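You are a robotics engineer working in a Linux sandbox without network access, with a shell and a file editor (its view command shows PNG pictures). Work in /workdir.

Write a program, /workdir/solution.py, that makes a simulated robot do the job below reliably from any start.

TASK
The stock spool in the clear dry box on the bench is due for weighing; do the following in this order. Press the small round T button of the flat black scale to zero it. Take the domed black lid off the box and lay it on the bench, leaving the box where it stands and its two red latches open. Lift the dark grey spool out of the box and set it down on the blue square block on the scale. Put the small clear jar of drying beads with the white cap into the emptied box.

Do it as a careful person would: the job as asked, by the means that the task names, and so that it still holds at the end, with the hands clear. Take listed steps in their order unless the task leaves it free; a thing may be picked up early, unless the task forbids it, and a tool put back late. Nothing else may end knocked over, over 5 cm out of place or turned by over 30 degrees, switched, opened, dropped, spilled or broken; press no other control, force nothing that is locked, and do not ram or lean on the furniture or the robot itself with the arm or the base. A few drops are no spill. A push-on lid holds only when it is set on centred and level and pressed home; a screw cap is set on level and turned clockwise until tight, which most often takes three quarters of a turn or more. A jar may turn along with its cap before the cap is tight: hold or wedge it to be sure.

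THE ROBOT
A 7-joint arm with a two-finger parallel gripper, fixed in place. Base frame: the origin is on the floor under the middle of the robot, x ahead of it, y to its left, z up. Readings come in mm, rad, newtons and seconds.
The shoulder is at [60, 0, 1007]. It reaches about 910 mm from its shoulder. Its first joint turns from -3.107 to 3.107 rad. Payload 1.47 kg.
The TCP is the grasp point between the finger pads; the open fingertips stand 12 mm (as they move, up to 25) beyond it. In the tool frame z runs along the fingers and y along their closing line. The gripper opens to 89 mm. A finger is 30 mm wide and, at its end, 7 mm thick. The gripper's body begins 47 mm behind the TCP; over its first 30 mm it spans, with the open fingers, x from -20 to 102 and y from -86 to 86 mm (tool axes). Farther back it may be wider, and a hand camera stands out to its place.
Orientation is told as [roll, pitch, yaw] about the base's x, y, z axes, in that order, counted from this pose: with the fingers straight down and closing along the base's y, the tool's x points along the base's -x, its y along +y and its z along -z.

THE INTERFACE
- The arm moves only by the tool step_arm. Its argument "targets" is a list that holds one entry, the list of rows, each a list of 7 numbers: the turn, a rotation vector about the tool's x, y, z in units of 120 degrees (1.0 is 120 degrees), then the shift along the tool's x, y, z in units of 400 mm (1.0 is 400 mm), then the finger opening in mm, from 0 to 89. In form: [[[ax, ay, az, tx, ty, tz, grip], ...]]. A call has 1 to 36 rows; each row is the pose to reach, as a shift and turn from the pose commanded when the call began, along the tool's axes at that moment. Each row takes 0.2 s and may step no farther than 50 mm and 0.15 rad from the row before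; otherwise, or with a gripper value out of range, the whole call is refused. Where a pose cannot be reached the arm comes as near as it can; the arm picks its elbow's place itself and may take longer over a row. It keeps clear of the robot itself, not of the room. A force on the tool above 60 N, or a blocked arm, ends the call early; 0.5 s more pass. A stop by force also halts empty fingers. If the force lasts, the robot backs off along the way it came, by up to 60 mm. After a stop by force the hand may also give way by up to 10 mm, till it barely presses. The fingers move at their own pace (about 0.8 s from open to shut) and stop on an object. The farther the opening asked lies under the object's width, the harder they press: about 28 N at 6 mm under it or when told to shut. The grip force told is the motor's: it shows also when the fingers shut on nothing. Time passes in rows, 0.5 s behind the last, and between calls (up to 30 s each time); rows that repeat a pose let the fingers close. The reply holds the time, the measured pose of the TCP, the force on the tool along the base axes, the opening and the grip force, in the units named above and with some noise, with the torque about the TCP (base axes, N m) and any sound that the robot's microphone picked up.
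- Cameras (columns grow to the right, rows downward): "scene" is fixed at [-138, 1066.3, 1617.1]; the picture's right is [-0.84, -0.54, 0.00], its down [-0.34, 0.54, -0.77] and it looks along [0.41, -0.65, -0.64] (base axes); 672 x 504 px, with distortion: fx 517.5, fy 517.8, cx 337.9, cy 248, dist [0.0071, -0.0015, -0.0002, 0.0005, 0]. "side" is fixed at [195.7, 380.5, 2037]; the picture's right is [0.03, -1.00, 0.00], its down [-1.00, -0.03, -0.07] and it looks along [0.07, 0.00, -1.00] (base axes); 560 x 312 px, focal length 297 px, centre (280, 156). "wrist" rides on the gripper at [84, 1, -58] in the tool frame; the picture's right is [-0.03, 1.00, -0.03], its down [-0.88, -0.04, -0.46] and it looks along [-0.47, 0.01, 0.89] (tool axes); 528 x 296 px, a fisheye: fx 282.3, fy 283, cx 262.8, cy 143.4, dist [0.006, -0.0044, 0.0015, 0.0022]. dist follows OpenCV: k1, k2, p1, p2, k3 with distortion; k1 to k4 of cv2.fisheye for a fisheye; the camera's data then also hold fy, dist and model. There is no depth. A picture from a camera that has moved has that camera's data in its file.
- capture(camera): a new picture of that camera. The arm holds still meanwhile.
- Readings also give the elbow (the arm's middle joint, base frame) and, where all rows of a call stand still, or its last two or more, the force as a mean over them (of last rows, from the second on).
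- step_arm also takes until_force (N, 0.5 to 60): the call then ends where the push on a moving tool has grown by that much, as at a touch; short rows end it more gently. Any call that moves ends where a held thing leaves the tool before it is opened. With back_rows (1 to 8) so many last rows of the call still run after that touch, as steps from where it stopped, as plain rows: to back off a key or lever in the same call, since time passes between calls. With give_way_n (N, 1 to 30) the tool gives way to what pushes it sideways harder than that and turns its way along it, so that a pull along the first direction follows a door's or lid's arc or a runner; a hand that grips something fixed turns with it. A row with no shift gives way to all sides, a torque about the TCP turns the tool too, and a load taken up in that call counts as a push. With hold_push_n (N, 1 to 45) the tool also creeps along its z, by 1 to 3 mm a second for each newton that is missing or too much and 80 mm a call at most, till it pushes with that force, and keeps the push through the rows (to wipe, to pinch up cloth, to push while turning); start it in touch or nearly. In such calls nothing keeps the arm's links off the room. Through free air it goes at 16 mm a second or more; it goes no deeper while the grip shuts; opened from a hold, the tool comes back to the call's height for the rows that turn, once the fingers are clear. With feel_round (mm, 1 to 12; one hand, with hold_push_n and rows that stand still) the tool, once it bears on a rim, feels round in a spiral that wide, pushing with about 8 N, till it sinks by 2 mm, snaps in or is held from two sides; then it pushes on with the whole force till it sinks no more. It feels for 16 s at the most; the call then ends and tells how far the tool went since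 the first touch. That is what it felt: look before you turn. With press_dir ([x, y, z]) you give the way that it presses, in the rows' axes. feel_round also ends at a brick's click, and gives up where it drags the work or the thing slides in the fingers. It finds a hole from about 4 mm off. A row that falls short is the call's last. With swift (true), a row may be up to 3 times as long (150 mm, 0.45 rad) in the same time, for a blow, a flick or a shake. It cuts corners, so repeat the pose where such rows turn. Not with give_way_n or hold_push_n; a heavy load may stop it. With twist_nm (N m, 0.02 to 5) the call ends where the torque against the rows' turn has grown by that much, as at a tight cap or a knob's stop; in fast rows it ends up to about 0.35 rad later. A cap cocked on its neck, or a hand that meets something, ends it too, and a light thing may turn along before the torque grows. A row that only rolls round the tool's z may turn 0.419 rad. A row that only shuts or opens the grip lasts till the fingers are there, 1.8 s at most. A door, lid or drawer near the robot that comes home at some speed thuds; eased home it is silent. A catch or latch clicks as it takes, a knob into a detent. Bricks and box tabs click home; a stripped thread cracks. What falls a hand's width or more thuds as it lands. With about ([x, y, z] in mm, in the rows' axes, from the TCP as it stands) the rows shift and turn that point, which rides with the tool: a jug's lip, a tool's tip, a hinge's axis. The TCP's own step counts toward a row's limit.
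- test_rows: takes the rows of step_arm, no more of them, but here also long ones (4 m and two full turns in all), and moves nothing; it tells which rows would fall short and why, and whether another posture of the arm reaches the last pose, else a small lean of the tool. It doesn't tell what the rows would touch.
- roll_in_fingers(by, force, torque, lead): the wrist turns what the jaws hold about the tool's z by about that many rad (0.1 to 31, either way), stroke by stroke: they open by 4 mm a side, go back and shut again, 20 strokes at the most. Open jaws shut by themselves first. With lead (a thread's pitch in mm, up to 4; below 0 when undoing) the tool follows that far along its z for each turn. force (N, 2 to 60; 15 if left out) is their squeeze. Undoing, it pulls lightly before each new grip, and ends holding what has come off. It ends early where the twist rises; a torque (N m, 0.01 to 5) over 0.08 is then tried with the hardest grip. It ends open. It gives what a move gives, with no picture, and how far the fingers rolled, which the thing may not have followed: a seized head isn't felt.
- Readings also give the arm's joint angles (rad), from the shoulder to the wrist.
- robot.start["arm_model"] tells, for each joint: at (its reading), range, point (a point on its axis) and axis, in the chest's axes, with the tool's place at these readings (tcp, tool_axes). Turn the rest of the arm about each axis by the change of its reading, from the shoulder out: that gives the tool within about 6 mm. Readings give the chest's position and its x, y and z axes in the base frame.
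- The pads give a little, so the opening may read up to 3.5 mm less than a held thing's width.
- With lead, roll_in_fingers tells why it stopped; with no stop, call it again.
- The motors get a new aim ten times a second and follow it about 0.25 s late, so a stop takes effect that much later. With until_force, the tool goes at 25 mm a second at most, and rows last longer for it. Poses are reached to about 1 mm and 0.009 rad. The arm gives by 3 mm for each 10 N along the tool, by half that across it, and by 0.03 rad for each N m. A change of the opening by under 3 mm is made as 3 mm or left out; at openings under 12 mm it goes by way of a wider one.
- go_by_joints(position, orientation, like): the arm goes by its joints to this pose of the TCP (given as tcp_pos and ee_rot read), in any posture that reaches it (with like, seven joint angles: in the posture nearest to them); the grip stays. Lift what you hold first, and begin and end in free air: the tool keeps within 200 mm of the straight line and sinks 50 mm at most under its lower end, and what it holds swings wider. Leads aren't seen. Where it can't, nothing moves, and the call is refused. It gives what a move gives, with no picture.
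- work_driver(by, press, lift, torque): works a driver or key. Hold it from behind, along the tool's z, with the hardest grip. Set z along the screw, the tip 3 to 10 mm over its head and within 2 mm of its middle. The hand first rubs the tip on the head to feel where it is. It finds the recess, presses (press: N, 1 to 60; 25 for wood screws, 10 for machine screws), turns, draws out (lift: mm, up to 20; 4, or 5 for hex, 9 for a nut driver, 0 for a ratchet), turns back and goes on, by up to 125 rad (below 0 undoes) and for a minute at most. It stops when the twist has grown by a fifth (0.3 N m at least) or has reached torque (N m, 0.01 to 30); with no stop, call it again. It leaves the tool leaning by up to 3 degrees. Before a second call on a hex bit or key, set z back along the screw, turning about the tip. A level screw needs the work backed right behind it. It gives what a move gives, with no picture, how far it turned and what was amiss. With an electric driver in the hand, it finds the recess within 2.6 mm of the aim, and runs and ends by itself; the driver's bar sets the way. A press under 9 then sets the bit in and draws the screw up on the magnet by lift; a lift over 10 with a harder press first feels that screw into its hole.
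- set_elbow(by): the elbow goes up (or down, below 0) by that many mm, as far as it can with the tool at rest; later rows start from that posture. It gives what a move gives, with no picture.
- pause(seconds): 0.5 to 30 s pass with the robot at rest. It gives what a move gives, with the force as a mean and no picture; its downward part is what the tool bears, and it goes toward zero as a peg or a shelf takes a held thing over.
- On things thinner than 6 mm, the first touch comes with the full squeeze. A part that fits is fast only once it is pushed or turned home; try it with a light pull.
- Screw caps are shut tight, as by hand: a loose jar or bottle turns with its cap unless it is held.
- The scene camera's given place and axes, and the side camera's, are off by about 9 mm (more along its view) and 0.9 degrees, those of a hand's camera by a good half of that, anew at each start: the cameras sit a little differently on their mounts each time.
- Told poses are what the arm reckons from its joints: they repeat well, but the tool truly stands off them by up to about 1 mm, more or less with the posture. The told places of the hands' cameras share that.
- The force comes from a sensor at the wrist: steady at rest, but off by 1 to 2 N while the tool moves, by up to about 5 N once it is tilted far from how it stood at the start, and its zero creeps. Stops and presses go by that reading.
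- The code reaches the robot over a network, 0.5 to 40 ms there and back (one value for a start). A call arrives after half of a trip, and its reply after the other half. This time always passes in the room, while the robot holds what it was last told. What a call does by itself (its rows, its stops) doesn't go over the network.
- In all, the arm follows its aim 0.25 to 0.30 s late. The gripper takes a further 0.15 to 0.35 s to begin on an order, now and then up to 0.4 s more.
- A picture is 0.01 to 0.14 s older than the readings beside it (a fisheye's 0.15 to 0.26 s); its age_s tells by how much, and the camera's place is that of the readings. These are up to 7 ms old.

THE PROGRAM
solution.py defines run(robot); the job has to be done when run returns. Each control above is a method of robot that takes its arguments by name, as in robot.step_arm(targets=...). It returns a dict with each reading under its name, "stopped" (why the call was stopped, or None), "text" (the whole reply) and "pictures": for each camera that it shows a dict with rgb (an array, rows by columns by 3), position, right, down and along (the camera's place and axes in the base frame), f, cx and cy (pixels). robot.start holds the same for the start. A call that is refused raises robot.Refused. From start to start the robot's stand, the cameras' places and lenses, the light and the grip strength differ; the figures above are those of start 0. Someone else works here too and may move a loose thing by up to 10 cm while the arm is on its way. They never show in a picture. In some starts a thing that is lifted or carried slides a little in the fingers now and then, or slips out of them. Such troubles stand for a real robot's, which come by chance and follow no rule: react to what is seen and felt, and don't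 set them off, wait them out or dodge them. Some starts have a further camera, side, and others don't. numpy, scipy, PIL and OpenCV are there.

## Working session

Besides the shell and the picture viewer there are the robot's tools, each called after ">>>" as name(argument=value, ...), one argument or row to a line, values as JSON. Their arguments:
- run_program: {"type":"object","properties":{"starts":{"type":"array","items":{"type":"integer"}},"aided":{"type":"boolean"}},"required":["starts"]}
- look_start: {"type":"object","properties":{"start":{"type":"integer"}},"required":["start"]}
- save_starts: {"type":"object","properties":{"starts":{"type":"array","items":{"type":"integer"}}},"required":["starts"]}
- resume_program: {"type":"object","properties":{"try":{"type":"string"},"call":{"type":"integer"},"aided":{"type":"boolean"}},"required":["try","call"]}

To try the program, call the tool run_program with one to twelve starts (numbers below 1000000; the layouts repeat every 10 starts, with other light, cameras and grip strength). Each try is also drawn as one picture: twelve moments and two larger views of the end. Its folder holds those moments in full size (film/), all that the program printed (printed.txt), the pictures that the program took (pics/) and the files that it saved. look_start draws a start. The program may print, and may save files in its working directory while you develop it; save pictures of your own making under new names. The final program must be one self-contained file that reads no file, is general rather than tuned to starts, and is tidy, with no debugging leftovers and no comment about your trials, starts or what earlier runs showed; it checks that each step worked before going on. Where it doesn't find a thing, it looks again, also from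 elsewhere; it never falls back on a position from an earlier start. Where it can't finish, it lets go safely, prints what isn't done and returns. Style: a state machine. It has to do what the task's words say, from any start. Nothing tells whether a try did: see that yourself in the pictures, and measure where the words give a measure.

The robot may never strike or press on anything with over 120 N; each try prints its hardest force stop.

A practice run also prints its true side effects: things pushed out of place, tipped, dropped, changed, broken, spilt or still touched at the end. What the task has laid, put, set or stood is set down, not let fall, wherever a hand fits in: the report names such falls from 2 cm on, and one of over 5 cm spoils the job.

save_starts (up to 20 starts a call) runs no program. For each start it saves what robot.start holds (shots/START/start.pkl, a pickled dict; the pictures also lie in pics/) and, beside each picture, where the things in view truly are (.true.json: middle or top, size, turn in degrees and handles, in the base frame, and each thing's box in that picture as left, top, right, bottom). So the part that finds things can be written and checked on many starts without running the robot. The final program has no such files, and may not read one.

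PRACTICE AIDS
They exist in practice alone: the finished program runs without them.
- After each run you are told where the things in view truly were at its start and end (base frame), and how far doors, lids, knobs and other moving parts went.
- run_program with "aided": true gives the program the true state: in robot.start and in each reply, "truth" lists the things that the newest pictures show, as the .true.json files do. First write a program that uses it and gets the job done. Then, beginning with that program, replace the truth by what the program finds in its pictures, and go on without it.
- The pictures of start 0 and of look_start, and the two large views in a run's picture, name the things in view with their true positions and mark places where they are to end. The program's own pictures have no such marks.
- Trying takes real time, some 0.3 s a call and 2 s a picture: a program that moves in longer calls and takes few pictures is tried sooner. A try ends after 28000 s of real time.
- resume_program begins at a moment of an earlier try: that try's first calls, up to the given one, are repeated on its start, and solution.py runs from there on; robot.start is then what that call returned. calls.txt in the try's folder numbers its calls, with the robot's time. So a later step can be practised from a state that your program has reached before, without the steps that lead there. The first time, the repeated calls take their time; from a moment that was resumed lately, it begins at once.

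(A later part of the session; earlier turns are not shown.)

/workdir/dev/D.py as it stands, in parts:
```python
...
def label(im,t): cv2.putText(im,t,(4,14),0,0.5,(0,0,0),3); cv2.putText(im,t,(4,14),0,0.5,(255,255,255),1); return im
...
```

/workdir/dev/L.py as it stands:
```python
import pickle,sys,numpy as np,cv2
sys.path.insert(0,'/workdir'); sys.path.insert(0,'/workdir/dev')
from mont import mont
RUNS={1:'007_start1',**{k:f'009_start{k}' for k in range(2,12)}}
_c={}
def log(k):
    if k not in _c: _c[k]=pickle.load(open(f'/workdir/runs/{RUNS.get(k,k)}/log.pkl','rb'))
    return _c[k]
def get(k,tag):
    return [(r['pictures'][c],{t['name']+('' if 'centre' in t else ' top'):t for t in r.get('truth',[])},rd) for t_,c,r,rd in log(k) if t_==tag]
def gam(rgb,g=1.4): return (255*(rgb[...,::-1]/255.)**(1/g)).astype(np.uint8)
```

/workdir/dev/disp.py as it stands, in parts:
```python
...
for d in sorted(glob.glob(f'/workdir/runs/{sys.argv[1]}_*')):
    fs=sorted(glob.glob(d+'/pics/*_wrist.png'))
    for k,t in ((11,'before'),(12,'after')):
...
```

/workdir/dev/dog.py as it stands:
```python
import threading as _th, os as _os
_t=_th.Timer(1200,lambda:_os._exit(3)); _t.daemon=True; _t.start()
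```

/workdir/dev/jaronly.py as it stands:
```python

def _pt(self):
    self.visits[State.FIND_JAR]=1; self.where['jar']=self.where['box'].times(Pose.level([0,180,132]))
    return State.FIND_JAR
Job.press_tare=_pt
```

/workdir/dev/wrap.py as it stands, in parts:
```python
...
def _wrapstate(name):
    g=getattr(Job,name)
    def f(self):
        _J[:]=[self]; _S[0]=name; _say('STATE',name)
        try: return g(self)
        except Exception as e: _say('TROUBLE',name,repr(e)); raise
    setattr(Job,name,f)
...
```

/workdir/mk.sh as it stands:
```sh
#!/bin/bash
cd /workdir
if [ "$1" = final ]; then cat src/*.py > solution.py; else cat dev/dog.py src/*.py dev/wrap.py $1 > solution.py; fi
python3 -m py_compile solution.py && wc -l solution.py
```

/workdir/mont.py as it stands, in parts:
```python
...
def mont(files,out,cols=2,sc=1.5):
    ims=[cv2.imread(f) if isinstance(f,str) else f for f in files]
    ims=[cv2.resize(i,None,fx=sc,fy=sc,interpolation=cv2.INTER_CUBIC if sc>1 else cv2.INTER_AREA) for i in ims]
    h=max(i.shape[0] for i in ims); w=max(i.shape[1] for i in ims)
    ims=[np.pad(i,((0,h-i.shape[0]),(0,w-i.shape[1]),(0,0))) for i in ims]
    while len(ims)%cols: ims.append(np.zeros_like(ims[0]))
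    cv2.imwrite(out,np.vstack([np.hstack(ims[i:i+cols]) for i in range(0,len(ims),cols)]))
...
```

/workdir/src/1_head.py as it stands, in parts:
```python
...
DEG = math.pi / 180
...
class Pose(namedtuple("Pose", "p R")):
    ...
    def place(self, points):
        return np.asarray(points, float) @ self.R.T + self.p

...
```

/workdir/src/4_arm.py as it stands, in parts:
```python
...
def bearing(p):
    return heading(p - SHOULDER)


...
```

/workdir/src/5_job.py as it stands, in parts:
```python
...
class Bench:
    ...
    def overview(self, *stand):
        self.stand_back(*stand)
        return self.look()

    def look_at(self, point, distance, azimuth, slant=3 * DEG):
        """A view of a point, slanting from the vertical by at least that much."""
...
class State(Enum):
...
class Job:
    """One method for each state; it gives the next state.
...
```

View /workdir/v/m.png

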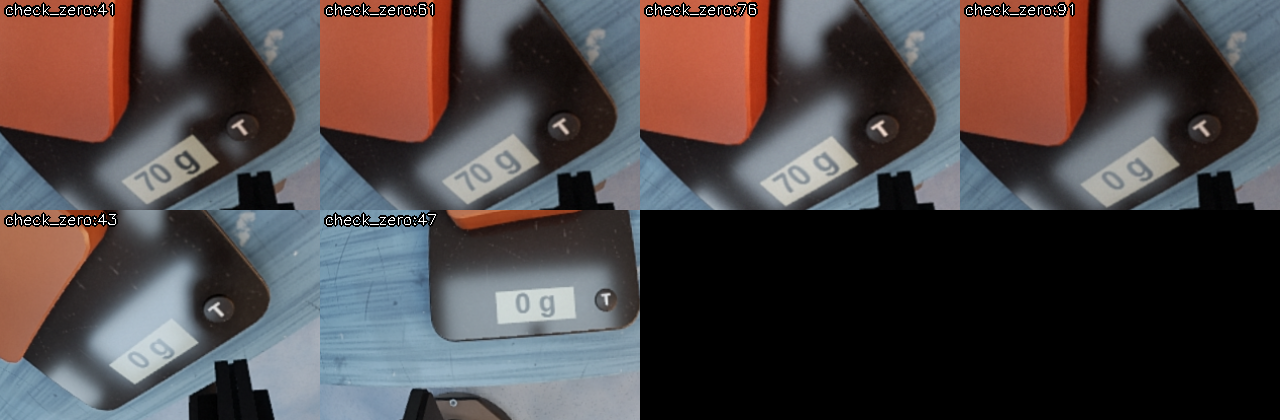

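```bash
cd /workdir && diff -r src src_bak_037; cp src_bak_037/*.py src/ && ./mk.sh final && cmp solution.py sol_037.py && echo "identical to the version of run 037"; ls runs | tail -3
```

```text
diff -r src/5_job.py src_bak_037/5_job.py
286c286
<         depth = 4 + 2 * self.visits[State.PRESS_TARE]
---
>         force = min(45, 11 + 6 * self.visits[State.CHECK_ZERO])
288,289c288
<         stopped = arm.go(touching.shifted(-UP * depth), step=1.5, touch=15 + 1.5 * depth)
<         pressed = stopped or arm.reply["wrist_force"][2] > 3
---
>         pressed = arm.go(touching.shifted(-UP * (10 + 0.6 * force)), step=1.5, touch=force)
1379 solution.py
identical to the version of run 037
038_start75
038_start76
038_start78
```

>>> run_program(
  starts=[1080,2081,3082,4083,5084,6085,7086,8087,9088,10089,31414,27186],
)

```text
start 1080: the program ran to its end; ended at 656 s after 542 calls; force stops 0; side effects: none; picture: runs/039_start1080/film.png
truly, at the start (base frame, mm): kitchen scale tare button middle [568.0, 154.0, 872.0], slid to -0.0 (shut 0.0, open 2.0); rear dry box middle [242.0, 579.0, 940.0], turned -41.0 degrees; filament spool middle [242.0, 579.0, 961.0], turned 49.0 degrees; weighing riser top [599.0, 290.0, 901.0], turned -63.0 degrees; desiccant jar middle [21.0, 705.0, 917.0], turned -41.0 degrees; rear dry box top [242.0, 579.0, 863.0], turned -41.0 degrees; rear dry box right latch middle [302.0, 527.0, 1033.0], turned to 60.0 degrees (shut 0.0, open 60.0)
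truly, at the end (base frame, mm): kitchen scale tare button middle [568.0, 154.0, 872.0], slid to -0.0 (shut 0.0, open 2.0); rear dry box middle [242.0, 579.0, 940.0], turned -41.0 degrees; filament spool middle [604.0, 297.0, 1001.0], turned -131.0 degrees; weighing riser top [599.0, 290.0, 901.0], turned -63.0 degrees; desiccant jar middle [141.0, 661.0, 893.0], turned -105.0 degrees; rear dry box top [242.0, 579.0, 863.0], turned -41.0 degrees; rear dry box left latch middle [182.0, 631.0, 1033.0], turned to 60.0 degrees (shut 0.0, open 60.0); rear dry box right latch middle [302.0, 527.0, 1033.0], turned to 60.0 degrees (shut 0.0, open 60.0)
truly, parts that move: kitchen scale tare button slides from 0 (shut) to 2 (open) mm: -0 at the start, -0 to 1.5 on the way, -0 at the end; rear dry box right latch turns from 0 (shut) to 60 (open) degrees: 60 at the start, 60 to 60 on the way, 60 at the end; rear dry box left latch turns from 0 (shut) to 60 (open) degrees: 60 at the start, 60 to 60 on the way, 60 at the end; tool drawer slides from 0 (shut) to 380 (open) mm: 36.1 at the start, 36.1 to 36.1 on the way, 36.1 at the end; spares drawer slides from 0 (shut) to 380 (open) mm: 0 at the start, 0 to 0 on the way, 0 at the end; dryer heat dial turns from -50 (shut) to 50 (open) degrees: -50 at the start, -50 to -50 on the way, -50 at the end
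Not done: putting the jar into the box (the jar was not seen clearly).

start 2081: the program ran to its end; ended at 230 s after 143 calls; force stops 0; side effects: none; picture: runs/039_start2081/film.png
truly, at the start (base frame, mm): kitchen scale tare button middle [545.0, 60.0, 867.0], slid to -0.0 (shut 0.0, open 2.0); rear dry box middle [304.0, 538.0, 935.0], turned -52.0 degrees; filament spool middle [304.0, 538.0, 956.0], turned 39.0 degrees; weighing riser top [604.0, 148.0, 896.0], turned -42.0 degrees; desiccant jar middle [110.0, 703.0, 912.0], turned -52.0 degrees; rear dry box lid middle [304.0, 538.0, 1051.0], turned -52.0 degrees; rear dry box right latch middle [353.0, 475.0, 1028.0], turned to 60.0 degrees (shut 0.0, open 60.0); rear dry box left latch middle [255.0, 600.0, 1028.0], turned to 60.0 degrees (shut 0.0, open 60.0); jar lid middle [110.0, 703.0, 972.0], turned -52.0 degrees
truly, at the end (base frame, mm): kitchen scale tare button middle [545.0, 60.0, 867.0], slid to -0.0 (shut 0.0, open 2.0); rear dry box middle [305.0, 537.0, 935.0], turned -52.0 degrees; filament spool middle [598.0, 144.0, 996.0], turned 38.0 degrees; weighing riser top [603.0, 148.0, 896.0], turned -42.0 degrees; desiccant jar middle [307.0, 538.0, 922.0], turned -10.0 degrees; rear dry box right latch middle [354.0, 474.0, 1028.0], turned to 60.0 degrees (shut 0.0, open 60.0); rear dry box left latch middle [256.0, 599.0, 1028.0], turned to 60.0 degrees (shut 0.0, open 60.0); jar lid middle [310.0, 539.0, 982.0], turned -10.0 degrees; rear dry box lid middle [440.0, 352.0, 877.0], turned -52.0 degrees; printed clip middle [509.0, 526.0, 856.0], turned 111.0 degrees; sanding block middle [520.0, 639.0, 863.0], turned -14.0 degrees; nail brush middle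 [441.0, 767.0, 865.0], turned -75.0 degrees; sponge middle [313.0, 817.0, 864.0]
truly, parts that move: kitchen scale tare button slides from 0 (shut) to 2 (open) mm: -0 at the start, -0 to 1.7 on the way, -0 at the end; rear dry box right latch turns from 0 (shut) to 60 (open) degrees: 60 at the start, 60 to 60 on the way, 60 at the end; rear dry box left latch turns from 0 (shut) to 60 (open) degrees: 60 at the start, 60 to 60 on the way, 60 at the end; tool drawer slides from 0 (shut) to 380 (open) mm: 27.5 at the start, 27.5 to 27.5 on the way, 27.5 at the end; spares drawer slides from 0 (shut) to 380 (open) mm: 0 at the start, 0 to 0 on the way, 0 at the end; dryer heat dial turns from -50 (shut) to 50 (open) degrees: -50 at the start, -50 to -50 on the way, -50 at the end; dryer start key slides from 0 (shut) to 2 (open) mm: -0 at the start, -0 to -0 on the way, -0 at the end; printer nine start key slides from 0 (shut) to 2 (open) mm: -0 at the start, -0 to -0 on the way, -0 at the end

start 3082: the program ran to its end; ended at 267 s after 162 calls; force stops 0; side effects: none; picture: runs/039_start3082/film.png
truly, at the start (base frame, mm): kitchen scale tare button middle [589.0, 100.0, 874.0], slid to -0.0 (shut 0.0, open 2.0); rear dry box middle [319.0, 562.0, 942.0], turned -48.0 degrees; filament spool middle [319.0, 562.0, 962.0], turned 42.0 degrees; weighing riser top [643.0, 222.0, 902.0], turned 15.0 degrees; desiccant jar middle [115.0, 716.0, 919.0], turned -48.0 degrees; rear dry box lid middle [319.0, 562.0, 1058.0], turned -48.0 degrees; rear dry box right latch middle [372.0, 503.0, 1035.0], turned to 60.0 degrees (shut 0.0, open 60.0); rear dry box left latch middle [266.0, 622.0, 1035.0], turned to 60.0 degrees (shut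 0.0, open 60.0); jar lid middle [115.0, 716.0, 979.0], turned -48.0 degrees
truly, at the end (base frame, mm): kitchen scale tare button middle [589.0, 100.0, 874.0], slid to -0.0 (shut 0.0, open 2.0); rear dry box middle [319.0, 562.0, 942.0], turned -48.0 degrees; filament spool middle [648.0, 227.0, 1003.0], turned -138.0 degrees; weighing riser top [643.0, 223.0, 902.0], turned 15.0 degrees; desiccant jar middle [319.0, 562.0, 930.0], turned -2.0 degrees; rear dry box left latch middle [266.0, 622.0, 1035.0], turned to 60.0 degrees (shut 0.0, open 60.0); rear dry box right latch middle [372.0, 503.0, 1035.0], turned to 60.0 degrees (shut 0.0, open 60.0); jar lid middle [318.0, 562.0, 990.0], turned -2.0 degrees; rear dry box lid middle [467.0, 384.0, 883.0], turned -48.0 degrees; nail brush middle [359.0, 770.0, 872.0], turned -43.0 degrees; printed clip middle [521.0, 606.0, 863.0], turned 163.0 degrees; sanding block middle [494.0, 685.0, 870.0], turned 2.0 degrees; sponge middle [277.0, 846.0, 871.0]
truly, parts that move: kitchen scale tare button slides from 0 (shut) to 2 (open) mm: -0 at the start, -0 to 0.5 on the way, -0 at the end; rear dry box right latch turns from 0 (shut) to 60 (open) degrees: 60 at the start, 60 to 60 on the way, 60 at the end; rear dry box left latch turns from 0 (shut) to 60 (open) degrees: 60 at the start, 60 to 60 on the way, 60 at the end; tool drawer slides from 0 (shut) to 380 (open) mm: 0 at the start, 0 to 0 on the way, 0 at the end; spares drawer slides from 0 (shut) to 380 (open) mm: 0 at the start, 0 to 0 on the way, 0 at the end; dryer heat dial turns from -50 (shut) to 50 (open) degrees: -50 at the start, -50 to -50 on the way, -50 at the end

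start 4083: the program ran to its end; ended at 244 s after 156 calls; force stops 0; side effects: none; picture: runs/039_start4083/film.png
truly, at the start (base frame, mm): kitchen scale tare button middle [598.0, 102.0, 866.0], slid to -0.0 (shut 0.0, open 2.0); rear dry box middle [304.0, 549.0, 934.0], turned -45.0 degrees; filament spool middle [304.0, 549.0, 954.0], turned 45.0 degrees; weighing riser top [642.0, 230.0, 894.0], turned 98.0 degrees; desiccant jar middle [92.0, 691.0, 911.0], turned -45.0 degrees; rear dry box top [304.0, 549.0, 857.0], turned -45.0 degrees; rear dry box right latch middle [360.0, 493.0, 1026.0], turned to 60.0 degrees (shut 0.0, open 60.0)
truly, at the end (base frame, mm): kitchen scale tare button middle [598.0, 102.0, 866.0], slid to -0.0 (shut 0.0, open 2.0); rear dry box middle [303.0, 549.0, 934.0], turned -45.0 degrees; filament spool middle [647.0, 236.0, 995.0], turned -135.0 degrees; weighing riser top [642.0, 230.0, 894.0], turned 98.0 degrees; desiccant jar middle [299.0, 544.0, 918.0], turned 3.0 degrees; rear dry box left latch middle [246.0, 605.0, 1026.0], turned to 60.0 degrees (shut 0.0, open 60.0); rear dry box right latch middle [359.0, 493.0, 1026.0], turned to 60.0 degrees (shut 0.0, open 60.0); jar lid middle [294.0, 539.0, 977.0], turned 3.0 degrees; rear dry box lid middle [459.0, 380.0, 875.0], turned -45.0 degrees; printed clip middle [512.0, 547.0, 855.0], turned -18.0 degrees; sanding block middle [513.0, 653.0, 862.0], turned -29.0 degrees; sponge middle [247.0, 824.0, 863.0]; nail brush middle [420.0, 794.0, 864.0], turned -114.0 degrees
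truly, parts that move: kitchen scale tare button slides from 0 (shut) to 2 (open) mm: -0 at the start, -0 to -0 on the way, -0 at the end; rear dry box right latch turns from 0 (shut) to 60 (open) degrees: 60 at the start, 60 to 60 on the way, 60 at the end; rear dry box left latch turns from 0 (shut) to 60 (open) degrees: 60 at the start, 60 to 60 on the way, 60 at the end; tool drawer slides from 0 (shut) to 380 (open) mm: 0 at the start, 0 to 0 on the way, 0 at the end; spares drawer slides from 0 (shut) to 380 (open) mm: 65.1 at the start, 65.1 to 65.1 on the way, 65.1 at the end; dryer heat dial turns from -50 (shut) to 50 (open) degrees: -50 at the start, -50 to -50 on the way, -50 at the end

start 5084: the program ran to its end; ended at 242 s after 155 calls; force stops 0; side effects: none; picture: runs/039_start5084/film.png
truly, at the start (base frame, mm): kitchen scale tare button middle [581.0, 161.0, 860.0], slid to -0.0 (shut 0.0, open 2.0); rear dry box middle [302.0, 619.0, 928.0], turned -47.0 degrees; filament spool middle [302.0, 619.0, 949.0], turned 43.0 degrees; weighing riser top [628.0, 286.0, 889.0], turned 112.0 degrees; desiccant jar middle [96.0, 768.0, 905.0], turned -47.0 degrees; rear dry box left latch middle [248.0, 677.0, 1021.0], turned to 60.0 degrees (shut 0.0, open 60.0); rear dry box lid middle [302.0, 619.0, 1044.0], turned -47.0 degrees
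truly, at the end (base frame, mm): kitchen scale tare button middle [581.0, 161.0, 860.0], slid to -0.0 (shut 0.0, open 2.0); rear dry box middle [303.0, 618.0, 928.0], turned -47.0 degrees; filament spool middle [634.0, 289.0, 989.0], turned -138.0 degrees; weighing riser top [629.0, 286.0, 889.0], turned 112.0 degrees; desiccant jar middle [308.0, 622.0, 912.0], turned -3.0 degrees; rear dry box right latch middle [357.0, 559.0, 1021.0], turned to 60.0 degrees (shut 0.0, open 60.0); rear dry box left latch middle [249.0, 677.0, 1021.0], turned to 60.0 degrees (shut 0.0, open 60.0); jar lid middle [312.0, 627.0, 972.0], turned -3.0 degrees; rear dry box lid middle [443.0, 436.0, 870.0], turned -47.0 degrees; printed clip middle [487.0, 588.0, 849.0], turned -171.0 degrees; nail brush middle [381.0, 827.0, 858.0], turned -139.0 degrees; sanding block middle [498.0, 744.0, 856.0], turned -34.0 degrees
truly, parts that move: kitchen scale tare button slides from 0 (shut) to 2 (open) mm: -0 at the start, -0 to -0 on the way, -0 at the end; rear dry box left latch turns from 0 (shut) to 60 (open) degrees: 60 at the start, 60 to 60 on the way, 60 at the end; rear dry box right latch turns from 0 (shut) to 60 (open) degrees: 60 at the start, 60 to 60 on the way, 60 at the end; tool drawer slides from 0 (shut) to 380 (open) mm: 67 at the start, 67 to 67 on the way, 67 at the end; spares drawer slides from 0 (shut) to 380 (open) mm: 0 at the start, 0 to 0 on the way, 0 at the end; dryer heat dial turns from -50 (shut) to 50 (open) degrees: -50 at the start, -50 to -50 on the way, -50 at the end

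start 6085: the program ran to its end; ended at 281 s after 175 calls; force stops 0; side effects: none; picture: runs/039_start6085/film.png
truly, at the start (base frame, mm): kitchen scale tare button middle [629.0, 50.0, 864.0], slid to -0.0 (shut 0.0, open 2.0); rear dry box middle [365.0, 516.0, 932.0], turned -49.0 degrees; filament spool middle [365.0, 516.0, 953.0], turned 41.0 degrees; weighing riser top [679.0, 181.0, 893.0], turned -48.0 degrees; desiccant jar middle [164.0, 672.0, 909.0], turned -49.0 degrees; rear dry box top [365.0, 516.0, 855.0], turned -49.0 degrees; rear dry box right latch middle [417.0, 456.0, 1025.0], turned to 60.0 degrees (shut 0.0, open 60.0); rear dry box lid middle [365.0, 516.0, 1048.0], turned -49.0 degrees; rear dry box left latch middle [313.0, 576.0, 1025.0], turned to 60.0 degrees (shut 0.0, open 60.0)
truly, at the end (base frame, mm): kitchen scale tare button middle [630.0, 50.0, 864.0], slid to -0.0 (shut 0.0, open 2.0); rear dry box middle [365.0, 516.0, 932.0], turned -49.0 degrees; filament spool middle [685.0, 184.0, 993.0], turned -139.0 degrees; weighing riser top [679.0, 181.0, 893.0], turned -47.0 degrees; desiccant jar middle [365.0, 516.0, 921.0], turned 0.0 degrees; rear dry box right latch middle [417.0, 457.0, 1025.0], turned to 60.0 degrees (shut 0.0, open 60.0); rear dry box left latch middle [313.0, 576.0, 1025.0], turned to 60.0 degrees (shut 0.0, open 60.0); jar lid middle [365.0, 516.0, 981.0], turned 0.0 degrees; rear dry box lid middle [502.0, 332.0, 874.0], turned 116.0 degrees; sanding block middle [530.0, 632.0, 860.0], turned 13.0 degrees; printed clip middle [601.0, 550.0, 853.0], turned -172.0 degrees; nail brush middle [433.0, 778.0, 862.0], turned -85.0 degrees; sponge middle [324.0, 794.0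, 862.0]
truly, parts that move: kitchen scale tare button slides from 0 (shut) to 2 (open) mm: -0 at the start, -0 to 0.2 on the way, -0 at the end; rear dry box right latch turns from 0 (shut) to 60 (open) degrees: 60 at the start, 60 to 60 on the way, 60 at the end; rear dry box left latch turns from 0 (shut) to 60 (open) degrees: 60 at the start, 60 to 60 on the way, 60 at the end; tool drawer slides from 0 (shut) to 380 (open) mm: 0 at the start, 0 to 0 on the way, 0 at the end; spares drawer slides from 0 (shut) to 380 (open) mm: 0 at the start, 0 to 0 on the way, 0 at the end; dryer heat dial turns from -50 (shut) to 50 (open) degrees: -50 at the start, -50 to -50 on the way, -50 at the end

start 7086: the program ran to its end; ended at 227 s after 143 calls; force stops 0; side effects: none; picture: runs/039_start7086/film.png
truly, at the start (base frame, mm): kitchen scale tare button middle [640.0, 185.0, 874.0], slid to -0.0 (shut 0.0, open 2.0); rear dry box middle [318.0, 613.0, 942.0], turned -42.0 degrees; filament spool middle [318.0, 613.0, 963.0], turned 49.0 degrees; weighing riser top [683.0, 307.0, 903.0], turned 90.0 degrees; desiccant jar middle [98.0, 742.0, 919.0], turned -42.0 degrees; rear dry box top [318.0, 613.0, 865.0], turned -42.0 degrees; rear dry box lid middle [318.0, 613.0, 1058.0], turned -42.0 degrees; rear dry box right latch middle [377.0, 560.0, 1035.0], turned to 60.0 degrees (shut 0.0, open 60.0); rear dry box left latch middle [259.0, 666.0, 1035.0], turned to 60.0 degrees (shut 0.0, open 60.0)
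truly, at the end (base frame, mm): kitchen scale tare button middle [640.0, 185.0, 874.0], slid to -0.0 (shut 0.0, open 2.0); rear dry box middle [319.0, 614.0, 942.0], turned -42.0 degrees; filament spool middle [688.0, 310.0, 1003.0], turned -132.0 degrees; weighing riser top [683.0, 307.0, 903.0], turned 90.0 degrees; desiccant jar middle [315.0, 609.0, 926.0], turned 10.0 degrees; rear dry box left latch middle [259.0, 667.0, 1035.0], turned to 60.0 degrees (shut 0.0, open 60.0); rear dry box right latch middle [378.0, 561.0, 1035.0], turned to 60.0 degrees (shut 0.0, open 60.0); jar lid middle [310.0, 604.0, 986.0], turned 10.0 degrees; rear dry box lid middle [482.0, 452.0, 884.0], turned -42.0 degrees; sanding block middle [466.0, 749.0, 870.0], turned 20.0 degrees; printed clip middle [515.0, 665.0, 863.0], turned -17.0 degrees; nail brush middle [411.0, 822.0, 872.0], turned -137.0 degrees
truly, parts that move: kitchen scale tare button slides from 0 (shut) to 2 (open) mm: -0 at the start, -0 to 1.2 on the way, -0 at the end; rear dry box right latch turns from 0 (shut) to 60 (open) degrees: 60 at the start, 60 to 60 on the way, 60 at the end; rear dry box left latch turns from 0 (shut) to 60 (open) degrees: 60 at the start, 60 to 60 on the way, 60 at the end; tool drawer slides from 0 (shut) to 380 (open) mm: 0 at the start, 0 to 0 on the way, 0 at the end; spares drawer slides from 0 (shut) to 380 (open) mm: 0 at the start, 0 to 0 on the way, 0 at the end; dryer heat dial turns from -50 (shut) to 50 (open) degrees: -50 at the start, -50 to -50 on the way, -50 at the end

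start 8087: the program ran to its end; ended at 257 s after 157 calls; force stops 0; side effects: none; picture: runs/039_start8087/film.png
truly, at the start (base frame, mm): kitchen scale tare button middle [635.0, 170.0, 875.0], slid to -0.0 (shut 0.0, open 2.0); rear dry box middle [305.0, 592.0, 943.0], turned -41.0 degrees; filament spool middle [305.0, 592.0, 963.0], turned 50.0 degrees; weighing riser top [652.0, 300.0, 903.0], turned -144.0 degrees; desiccant jar middle [83.0, 717.0, 920.0], turned -41.0 degrees; rear dry box right latch middle [365.0, 540.0, 1036.0], turned to 60.0 degrees (shut 0.0, open 60.0); rear dry box lid middle [305.0, 592.0, 1059.0], turned -41.0 degrees; weighing riser middle [652.0, 300.0, 889.0], turned -140.0 degrees; rear dry box left latch middle [245.0, 644.0, 1036.0], turned to 60.0 degrees (shut 0.0, open 60.0); kitchen scale middle [649.0, 271.0, 865.0], turned -41.0 degrees
truly, at the end (base frame, mm): kitchen scale tare button middle [635.0, 170.0, 875.0], slid to -0.0 (shut 0.0, open 2.0); rear dry box middle [307.0, 592.0, 943.0], turned -41.0 degrees; filament spool middle [652.0, 294.0, 1004.0], turned 50.0 degrees; weighing riser top [655.0, 298.0, 903.0], turned -144.0 degrees; desiccant jar middle [303.0, 587.0, 927.0], turned 11.0 degrees; rear dry box left latch middle [247.0, 644.0, 1036.0], turned to 60.0 degrees (shut 0.0, open 60.0); rear dry box right latch middle [367.0, 541.0, 1036.0], turned to 60.0 degrees (shut 0.0, open 60.0); jar lid middle [298.0, 582.0, 986.0], turned 11.0 degrees; nail brush middle [345.0, 789.0, 873.0], turned -128.0 degrees; rear dry box lid middle [474.0, 434.0, 884.0], turned -40.0 degrees; sanding block middle [480.0, 703.0, 871.0], turned 55.0 degrees; printed clip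 middle [545.0, 615.0, 864.0], turned 126.0 degrees
truly, parts that move: kitchen scale tare button slides from 0 (shut) to 2 (open) mm: -0 at the start, -0 to 1 on the way, -0 at the end; rear dry box right latch turns from 0 (shut) to 60 (open) degrees: 60 at the start, 59.9 to 60 on the way, 60 at the end; rear dry box left latch turns from 0 (shut) to 60 (open) degrees: 60 at the start, 60 to 60 on the way, 60 at the end; tool drawer slides from 0 (shut) to 380 (open) mm: 0 at the start, 0 to 0 on the way, 0 at the end; spares drawer slides from 0 (shut) to 380 (open) mm: 0 at the start, 0 to 0 on the way, 0 at the end; dryer heat dial turns from -50 (shut) to 50 (open) degrees: -50 at the start, -50 to -50 on the way, -50 at the end; dryer start key slides from 0 (shut) to 2 (open) mm: -0 at the start, -0 to -0 on the way, -0 at the end

start 9088: the program ran to its end; ended at 243 s after 156 calls; force stops 0; side effects: none; picture: runs/039_start9088/film.png
truly, at the start (base frame, mm): kitchen scale tare button middle [546.0, 225.0, 879.0], slid to -0.0 (shut 0.0, open 2.0); rear dry box middle [208.0, 640.0, 946.0], turned -39.0 degrees; filament spool middle [208.0, 640.0, 967.0], turned 51.0 degrees; weighing riser top [563.0, 347.0, 907.0], turned -94.0 degrees; desiccant jar middle [-17.0, 761.0, 923.0], turned -39.0 degrees; rear dry box top [208.0, 640.0, 869.0], turned -39.0 degrees; weighing riser middle [563.0, 347.0, 892.0], turned -90.0 degrees; kitchen scale middle [558.0, 326.0, 868.0], turned -39.0 degrees
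truly, at the end (base frame, mm): kitchen scale tare button middle [546.0, 225.0, 879.0], slid to -0.0 (shut 0.0, open 2.0); rear dry box middle [210.0, 641.0, 946.0], turned -40.0 degrees; filament spool middle [560.0, 342.0, 1007.0], turned 50.0 degrees; weighing riser top [563.0, 347.0, 907.0], turned -94.0 degrees; desiccant jar middle [210.0, 640.0, 935.0], turned 5.0 degrees; rear dry box left latch middle [149.0, 691.0, 1039.0], turned to 60.0 degrees (shut 0.0, open 60.0); rear dry box right latch middle [271.0, 590.0, 1039.0], turned to 60.0 degrees (shut 0.0, open 60.0); jar lid middle [209.0, 639.0, 995.0], turned 5.0 degrees; rear dry box lid middle [380.0, 486.0, 888.0], turned -40.0 degrees; printed clip middle [407.0, 697.0, 867.0], turned 169.0 degrees; sanding block middle [348.0, 803.0, 874.0], turned 25.0 degrees; nail brush middle [266.0, 913.0, 876.0], turned -125.0 degrees; sponge middle [147.0, 939.0, 876.0]
truly, parts that move: kitchen scale tare button slides from 0 (shut) to 2 (open) mm: -0 at the start, -0 to 2 on the way, -0 at the end; rear dry box right latch turns from 0 (shut) to 60 (open) degrees: 60 at the start, 60 to 60 on the way, 60 at the end; rear dry box left latch turns from 0 (shut) to 60 (open) degrees: 60 at the start, 60 to 60 on the way, 60 at the end; tool drawer slides from 0 (shut) to 380 (open) mm: 43.9 at the start, 43.9 to 43.9 on the way, 43.9 at the end; spares drawer slides from 0 (shut) to 380 (open) mm: 0 at the start, 0 to 0 on the way, 0 at the end; dryer heat dial turns from -50 (shut) to 50 (open) degrees: -50 at the start, -50 to -50 on the way, -50 at the end

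start 10089: the program ran to its end; ended at 226 s after 140 calls; force stops 0; side effects: none; picture: runs/039_start10089/film.png
truly, at the start (base frame, mm): kitchen scale tare button middle [591.0, 130.0, 867.0], slid to -0.0 (shut 0.0, open 2.0); rear dry box middle [330.0, 598.0, 935.0], turned -49.0 degrees; filament spool middle [330.0, 598.0, 956.0], turned 41.0 degrees; weighing riser top [642.0, 254.0, 895.0], turned -91.0 degrees; desiccant jar middle [129.0, 755.0, 912.0], turned -49.0 degrees
truly, at the end (base frame, mm): kitchen scale tare button middle [591.0, 130.0, 867.0], slid to -0.0 (shut 0.0, open 2.0); rear dry box middle [330.0, 597.0, 935.0], turned -50.0 degrees; filament spool middle [639.0, 250.0, 996.0], turned 40.0 degrees; weighing riser top [642.0, 254.0, 895.0], turned -91.0 degrees; desiccant jar middle [335.0, 600.0, 919.0], turned -5.0 degrees; rear dry box left latch middle [279.0, 657.0, 1028.0], turned to 60.0 degrees (shut 0.0, open 60.0); rear dry box right latch middle [381.0, 536.0, 1028.0], turned to 60.0 degrees (shut 0.0, open 60.0); jar lid middle [339.0, 605.0, 978.0], turned -5.0 degrees; rear dry box lid middle [472.0, 417.0, 876.0], turned -50.0 degrees; printed clip middle [521.0, 574.0, 856.0], turned 180.0 degrees; sanding block middle [519.0, 678.0, 863.0], turned -18.0 degrees; nail brush middle [456.0, 805.0, 865.0], turned -143.0 degrees
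truly, parts that move: kitchen scale tare button slides from 0 (shut) to 2 (open) mm: -0 at the start, -0 to 0.8 on the way, -0 at the end; rear dry box right latch turns from 0 (shut) to 60 (open) degrees: 60 at the start, 60 to 60 on the way, 60 at the end; rear dry box left latch turns from 0 (shut) to 60 (open) degrees: 60 at the start, 60 to 60 on the way, 60 at the end; tool drawer slides from 0 (shut) to 380 (open) mm: 41.1 at the start, 41.1 to 41.1 on the way, 41.1 at the end; spares drawer slides from 0 (shut) to 380 (open) mm: 0 at the start, 0 to 0 on the way, 0 at the end; dryer heat dial turns from -50 (shut) to 50 (open) degrees: -50 at the start, -50 to -50 on the way, -50 at the end; dryer start key slides from 0 (shut) to 2 (open) mm: -0 at the start, -0 to -0 on the way, -0 at the end

start 31414: the program ran to its end; ended at 247 s after 157 calls; force stops 0; side effects: none; picture: runs/039_start31414/film.png
truly, at the start (base frame, mm): kitchen scale tare button middle [581.0, 161.0, 860.0], slid to -0.0 (shut 0.0, open 2.0); rear dry box middle [302.0, 619.0, 928.0], turned -47.0 degrees; filament spool middle [302.0, 619.0, 949.0], turned 43.0 degrees; weighing riser top [628.0, 286.0, 889.0], turned 112.0 degrees; desiccant jar middle [96.0, 768.0, 905.0], turned -47.0 degrees; rear dry box right latch middle [356.0, 560.0, 1021.0], turned to 60.0 degrees (shut 0.0, open 60.0); rear dry box lid middle [302.0, 619.0, 1044.0], turned -47.0 degrees; rear dry box left latch middle [248.0, 677.0, 1021.0], turned to 60.0 degrees (shut 0.0, open 60.0)
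truly, at the end (base frame, mm): kitchen scale tare button middle [581.0, 161.0, 860.0], slid to -0.0 (shut 0.0, open 2.0); rear dry box middle [303.0, 617.0, 928.0], turned -47.0 degrees; filament spool middle [624.0, 281.0, 989.0], turned 43.0 degrees; weighing riser top [628.0, 286.0, 889.0], turned 112.0 degrees; desiccant jar middle [298.0, 613.0, 912.0], turned -1.0 degrees; rear dry box left latch middle [249.0, 675.0, 1021.0], turned to 60.0 degrees (shut 0.0, open 60.0); rear dry box right latch middle [357.0, 558.0, 1021.0], turned to 60.0 degrees (shut 0.0, open 60.0); jar lid middle [292.0, 609.0, 972.0], turned -1.0 degrees; printed clip middle [487.0, 588.0, 849.0], turned -171.0 degrees; nail brush middle [381.0, 827.0, 858.0], turned -139.0 degrees; rear dry box lid middle [458.0, 435.0, 870.0], turned -47.0 degrees; sanding block middle [498.0, 744.0, 856.0], turned -34.0 degrees; sponge middle [222.0, 936.0, 858.0]
truly, parts that move: kitchen scale tare button slides from 0 (shut) to 2 (open) mm: -0 at the start, -0 to 0.3 on the way, -0 at the end; rear dry box right latch turns from 0 (shut) to 60 (open) degrees: 60 at the start, 60 to 60 on the way, 60 at the end; rear dry box left latch turns from 0 (shut) to 60 (open) degrees: 60 at the start, 60 to 60 on the way, 60 at the end; tool drawer slides from 0 (shut) to 380 (open) mm: 67 at the start, 67 to 67 on the way, 67 at the end; dryer heat dial turns from -50 (shut) to 50 (open) degrees: -50 at the start, -50 to -50 on the way, -50 at the end

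start 27186: the program ran to its end; ended at 232 s after 143 calls; force stops 0; side effects: none; picture: runs/039_start27186/film.png
truly, at the start (base frame, mm): kitchen scale tare button middle [640.0, 185.0, 874.0], slid to -0.0 (shut 0.0, open 2.0); rear dry box middle [318.0, 613.0, 942.0], turned -42.0 degrees; filament spool middle [318.0, 613.0, 963.0], turned 49.0 degrees; weighing riser top [683.0, 307.0, 903.0], turned 90.0 degrees; desiccant jar middle [98.0, 742.0, 919.0], turned -42.0 degrees
truly, at the end (base frame, mm): kitchen scale tare button middle [640.0, 185.0, 874.0], slid to -0.0 (shut 0.0, open 2.0); rear dry box middle [319.0, 612.0, 942.0], turned -41.0 degrees; filament spool middle [681.0, 303.0, 1003.0], turned 49.0 degrees; weighing riser top [684.0, 307.0, 903.0], turned 90.0 degrees; desiccant jar middle [323.0, 616.0, 926.0], turned 10.0 degrees; rear dry box right latch middle [378.0, 560.0, 1035.0], turned to 60.0 degrees (shut 0.0, open 60.0); rear dry box left latch middle [259.0, 665.0, 1035.0], turned to 60.0 degrees (shut 0.0, open 60.0); jar lid middle [328.0, 622.0, 986.0], turned 10.0 degrees; rear dry box lid middle [483.0, 453.0, 884.0], turned -42.0 degrees; sanding block middle [466.0, 749.0, 870.0], turned 20.0 degrees; printed clip middle [515.0, 665.0, 863.0], turned -17.0 degrees; nail brush middle [411.0, 822.0, 872.0], turned -137.0 degrees
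truly, parts that move: kitchen scale tare button slides from 0 (shut) to 2 (open) mm: -0 at the start, -0 to 0.9 on the way, -0 at the end; rear dry box left latch turns from 0 (shut) to 60 (open) degrees: 60 at the start, 60 to 60 on the way, 60 at the end; rear dry box right latch turns from 0 (shut) to 60 (open) degrees: 60 at the start, 59.9 to 60 on the way, 60 at the end; tool drawer slides from 0 (shut) to 380 (open) mm: 0 at the start, 0 to 0 on the way, 0 at the end; spares drawer slides from 0 (shut) to 380 (open) mm: 0 at the start, 0 to 0 on the way, 0 at the end; dryer heat dial turns from -50 (shut) to 50 (open) degrees: -50 at the start, -50 to -50 on the way, -50 at the end
```

```bash
cd /workdir && ls runs/039_start1080/pics | grep png | sed 's/_wrist.png//; s/_scene.png/s/' | tr '\n' ' '; cat > /tmp/a.py <<'E'
import sys; sys.path.insert(0,'dev')
from D import *
fs=[f for f in sorted(glob.glob('runs/039_start1080/pics/*_wrist.png')) if int(f.split('/')[-1][:3])>140][:12]
mont([label(cv2.imread(f),f.split('/')[-1][:3]) for f in fs],'v/m.png',3,1.0)
E
python3 /tmp/a.py
```

```text
000s 000_side.png 000 005 008 012 015 018 023 027 031 034 040 044 050 062 065 069 073 086 089 093 116 119 123 126 130 138 139s 143s 149 153 157 161 164 174 177 181 185 188 191 194 197 201 204 208 211 216 221 224 229 232 235 239 242 247 251 254 258 264 267 270 273 276 280 284 287 290 293 298 301 304 307 310 313 318 321 325 330 333 338 341 344 348 351 356 360 363 367 372 376 379 382 385 388 392 395 398 402 406 409 412 415 418 421 426 429 433 438 441 444 448 451 454 458 461 464 467 471 474 479 483 486 490 495 498 502 505 508 511 515 518 521 528 533 536 540 544 547 551 556 559 562 566 569 572 576 579 582 585 588 
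```

View /workdir/v/m.png

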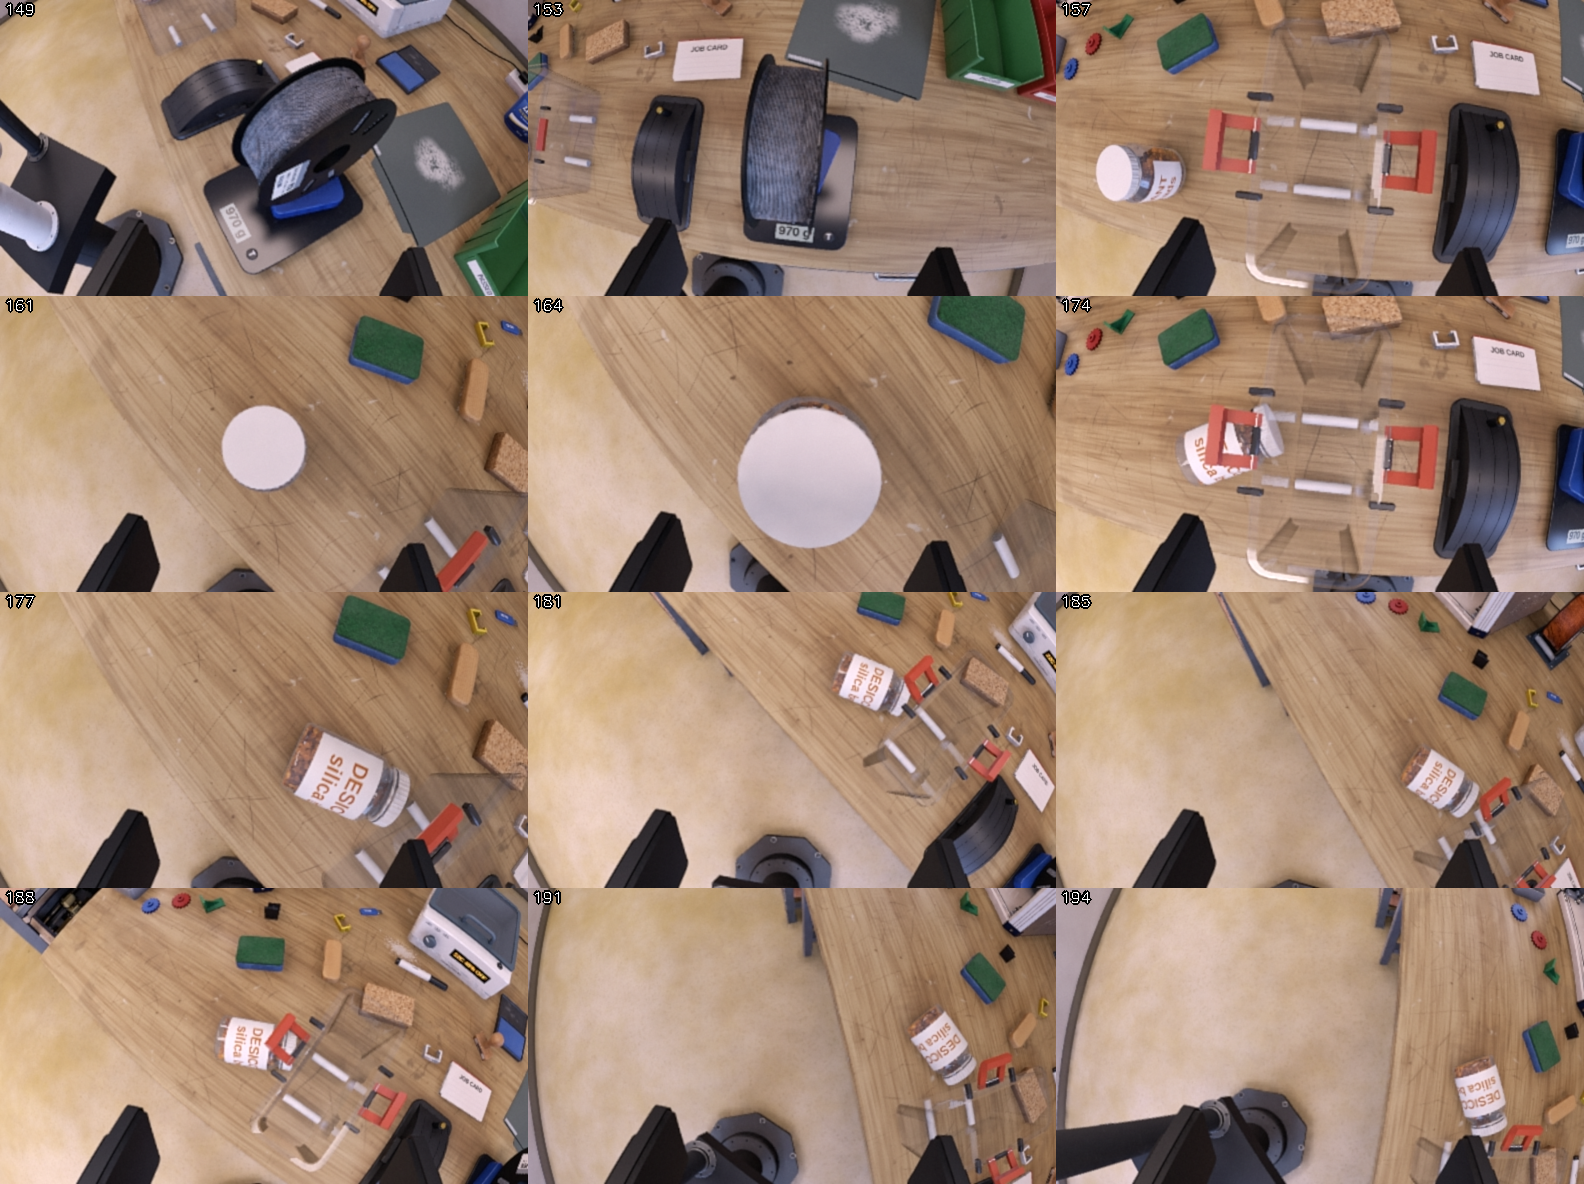

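```bash
cd /workdir && ./mk.sh dev/jaronly.py; grep -n capture runs/039_start1080/calls.txt | sed -n 31,35p; awk 'NR>=138 && NR<=150' runs/039_start1080/calls.txt | tr '\n' ';'; echo; grep -n capture runs/037_start71/calls.txt | sed -n 28,31p;  awk 'NR>=117 && NR<=128' runs/037_start71/calls.txt | tr '\n' ';'; echo; grep -l "grip_lying_jar" runs/*/trace.txt
```

```text
1431 solution.py
135:135 214.1 s capture
138:138 216.4 s capture
147:147 229.7 s capture
150:150 232.5 s capture
154:154 236.1 s capture
138 216.4 s capture;139 217.4 s step_arm;140 220.3 s step_arm;141 222.3 s step_arm;142 224.0 s step_arm;143 225.7 s step_arm;144 227.0 s step_arm;145 228.7 s step_arm;146 229.7 s step_arm;147 229.7 s capture;148 231.5 s step_arm;149 232.5 s step_arm;150 232.5 s capture;
111:111 171.5 s capture
114:114 175.3 s capture
123:123 188.4 s capture
126:126 191.2 s capture
117 181.2 s step_arm;118 182.7 s step_arm;119 184.3 s step_arm;120 185.5 s step_arm;121 187.4 s step_arm;122 188.4 s step_arm;123 188.4 s capture;124 190.2 s step_arm;125 191.2 s step_arm;126 191.2 s capture;127 194.2 s step_arm;128 195.2 s step_arm;
runs/032_start36/trace.txt
runs/033_start38/trace.txt
runs/035_start59/trace.txt
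runs/036_start59/trace.txt
```

```bash
cd /workdir && cat > dev/jarlook.py <<'E'

def _pt(self):
    b=self.bench; box=self.where['box']
    for x,y in ((0,0),(0,90),(0,130),(0,170),(0,210),(0,260),(-60,190),(60,190)):
        b.look_at(box.place([x,y,40]),330,bearing(box.p)+(y%60-20)*DEG)
    for o in (0,15,-15): b.overview(bearing(box.place([0,130,0]))+o*DEG)
    return State.DONE
Job.press_tare=_pt; _wrapstate('press_tare')
E
./mk.sh dev/jarlook.py
```

```text
1434 solution.py
```

>>> resume_program(
  try="039_start1080",
  call=144,
  aided=true,
)

```text
start 1080: the program ran to its end; ended at 299 s after 67 calls; force stops 0; side effects: none; picture: runs/040_start1080/film.png
truly, at the start (base frame, mm): kitchen scale tare button middle [568.0, 154.0, 872.0], slid to -0.0 (shut 0.0, open 2.0); rear dry box middle [242.0, 579.0, 940.0], turned -41.0 degrees; filament spool middle [242.0, 579.0, 961.0], turned 49.0 degrees; weighing riser top [599.0, 290.0, 901.0], turned -63.0 degrees; desiccant jar middle [21.0, 705.0, 917.0], turned -41.0 degrees; rear dry box top [242.0, 579.0, 863.0], turned -41.0 degrees; rear dry box right latch middle [302.0, 527.0, 1033.0], turned to 60.0 degrees (shut 0.0, open 60.0)
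truly, at the end (base frame, mm): kitchen scale tare button middle [568.0, 154.0, 872.0], slid to -0.0 (shut 0.0, open 2.0); rear dry box middle [242.0, 579.0, 940.0], turned -41.0 degrees; filament spool middle [604.0, 297.0, 1001.0], turned -131.0 degrees; weighing riser top [599.0, 290.0, 901.0], turned -63.0 degrees; desiccant jar middle [141.0, 661.0, 893.0], turned -105.0 degrees; rear dry box top [242.0, 579.0, 863.0], turned -41.0 degrees; rear dry box right latch middle [302.0, 527.0, 1033.0], turned to 60.0 degrees (shut 0.0, open 60.0); rear dry box left latch middle [182.0, 631.0, 1033.0], turned to 60.0 degrees (shut 0.0, open 60.0); rear dry box lid middle [403.0, 414.0, 882.0], turned -43.0 degrees
truly, parts that move: kitchen scale tare button slides from 0 (shut) to 2 (open) mm: -0 at the start, -0 to 1.5 on the way, -0 at the end; rear dry box right latch turns from 0 (shut) to 60 (open) degrees: 60 at the start, 60 to 60 on the way, 60 at the end; rear dry box left latch turns from 0 (shut) to 60 (open) degrees: 60 at the start, 60 to 60 on the way, 60 at the end; tool drawer slides from 0 (shut) to 380 (open) mm: 36.1 at the start, 36.1 to 36.1 on the way, 36.1 at the end; spares drawer slides from 0 (shut) to 380 (open) mm: 0 at the start, 0 to 0 on the way, 0 at the end; dryer heat dial turns from -50 (shut) to 50 (open) degrees: -50 at the start, -50 to -50 on the way, -50 at the end
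smooth
```

>>> resume_program(
  try="037_start71",
  call=120,
  aided=true,
)

```text
start 71: the program ran to its end; ended at 260 s after 68 calls; force stops 0; side effects: none; picture: runs/041_start71/film.png
truly, at the start (base frame, mm): kitchen scale tare button middle [545.0, 60.0, 867.0], slid to -0.0 (shut 0.0, open 2.0); rear dry box middle [304.0, 538.0, 935.0], turned -52.0 degrees; filament spool middle [304.0, 538.0, 956.0], turned 39.0 degrees; weighing riser top [604.0, 148.0, 896.0], turned -42.0 degrees; desiccant jar middle [110.0, 703.0, 912.0], turned -52.0 degrees; rear dry box top [304.0, 538.0, 858.0], turned -52.0 degrees; rear dry box lid middle [304.0, 538.0, 1051.0], turned -52.0 degrees; rear dry box left latch middle [255.0, 600.0, 1028.0], turned to 60.0 degrees (shut 0.0, open 60.0); rear dry box right latch middle [353.0, 475.0, 1028.0], turned to 60.0 degrees (shut 0.0, open 60.0)
truly, at the end (base frame, mm): kitchen scale tare button middle [545.0, 60.0, 867.0], slid to -0.0 (shut 0.0, open 2.0); rear dry box middle [304.0, 538.0, 935.0], turned -52.0 degrees; filament spool middle [596.0, 143.0, 996.0], turned 38.0 degrees; weighing riser top [604.0, 148.0, 896.0], turned -42.0 degrees; desiccant jar middle [19.0, 698.0, 888.0], turned -96.0 degrees; rear dry box top [304.0, 538.0, 858.0], turned -52.0 degrees; rear dry box right latch middle [353.0, 475.0, 1028.0], turned to 60.0 degrees (shut 0.0, open 60.0); rear dry box left latch middle [255.0, 600.0, 1028.0], turned to 60.0 degrees (shut 0.0, open 60.0); rear dry box lid middle [439.0, 350.0, 877.0], turned -52.0 degrees
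truly, parts that move: kitchen scale tare button slides from 0 (shut) to 2 (open) mm: -0 at the start, -0 to 1.6 on the way, -0 at the end; rear dry box left latch turns from 0 (shut) to 60 (open) degrees: 60 at the start, 60 to 60 on the way, 60 at the end; rear dry box right latch turns from 0 (shut) to 60 (open) degrees: 60 at the start, 60 to 60 on the way, 60 at the end; tool drawer slides from 0 (shut) to 380 (open) mm: 27.5 at the start, 27.5 to 27.5 on the way, 27.5 at the end; spares drawer slides from 0 (shut) to 380 (open) mm: 0 at the start, 0 to 0 on the way, 0 at the end; dryer heat dial turns from -50 (shut) to 50 (open) degrees: -50 at the start, -50 to -50 on the way, -50 at the end; dryer start key slides from 0 (shut) to 2 (open) mm: -0 at the start, -0 to -0 on the way, -0 at the end
smooth
```

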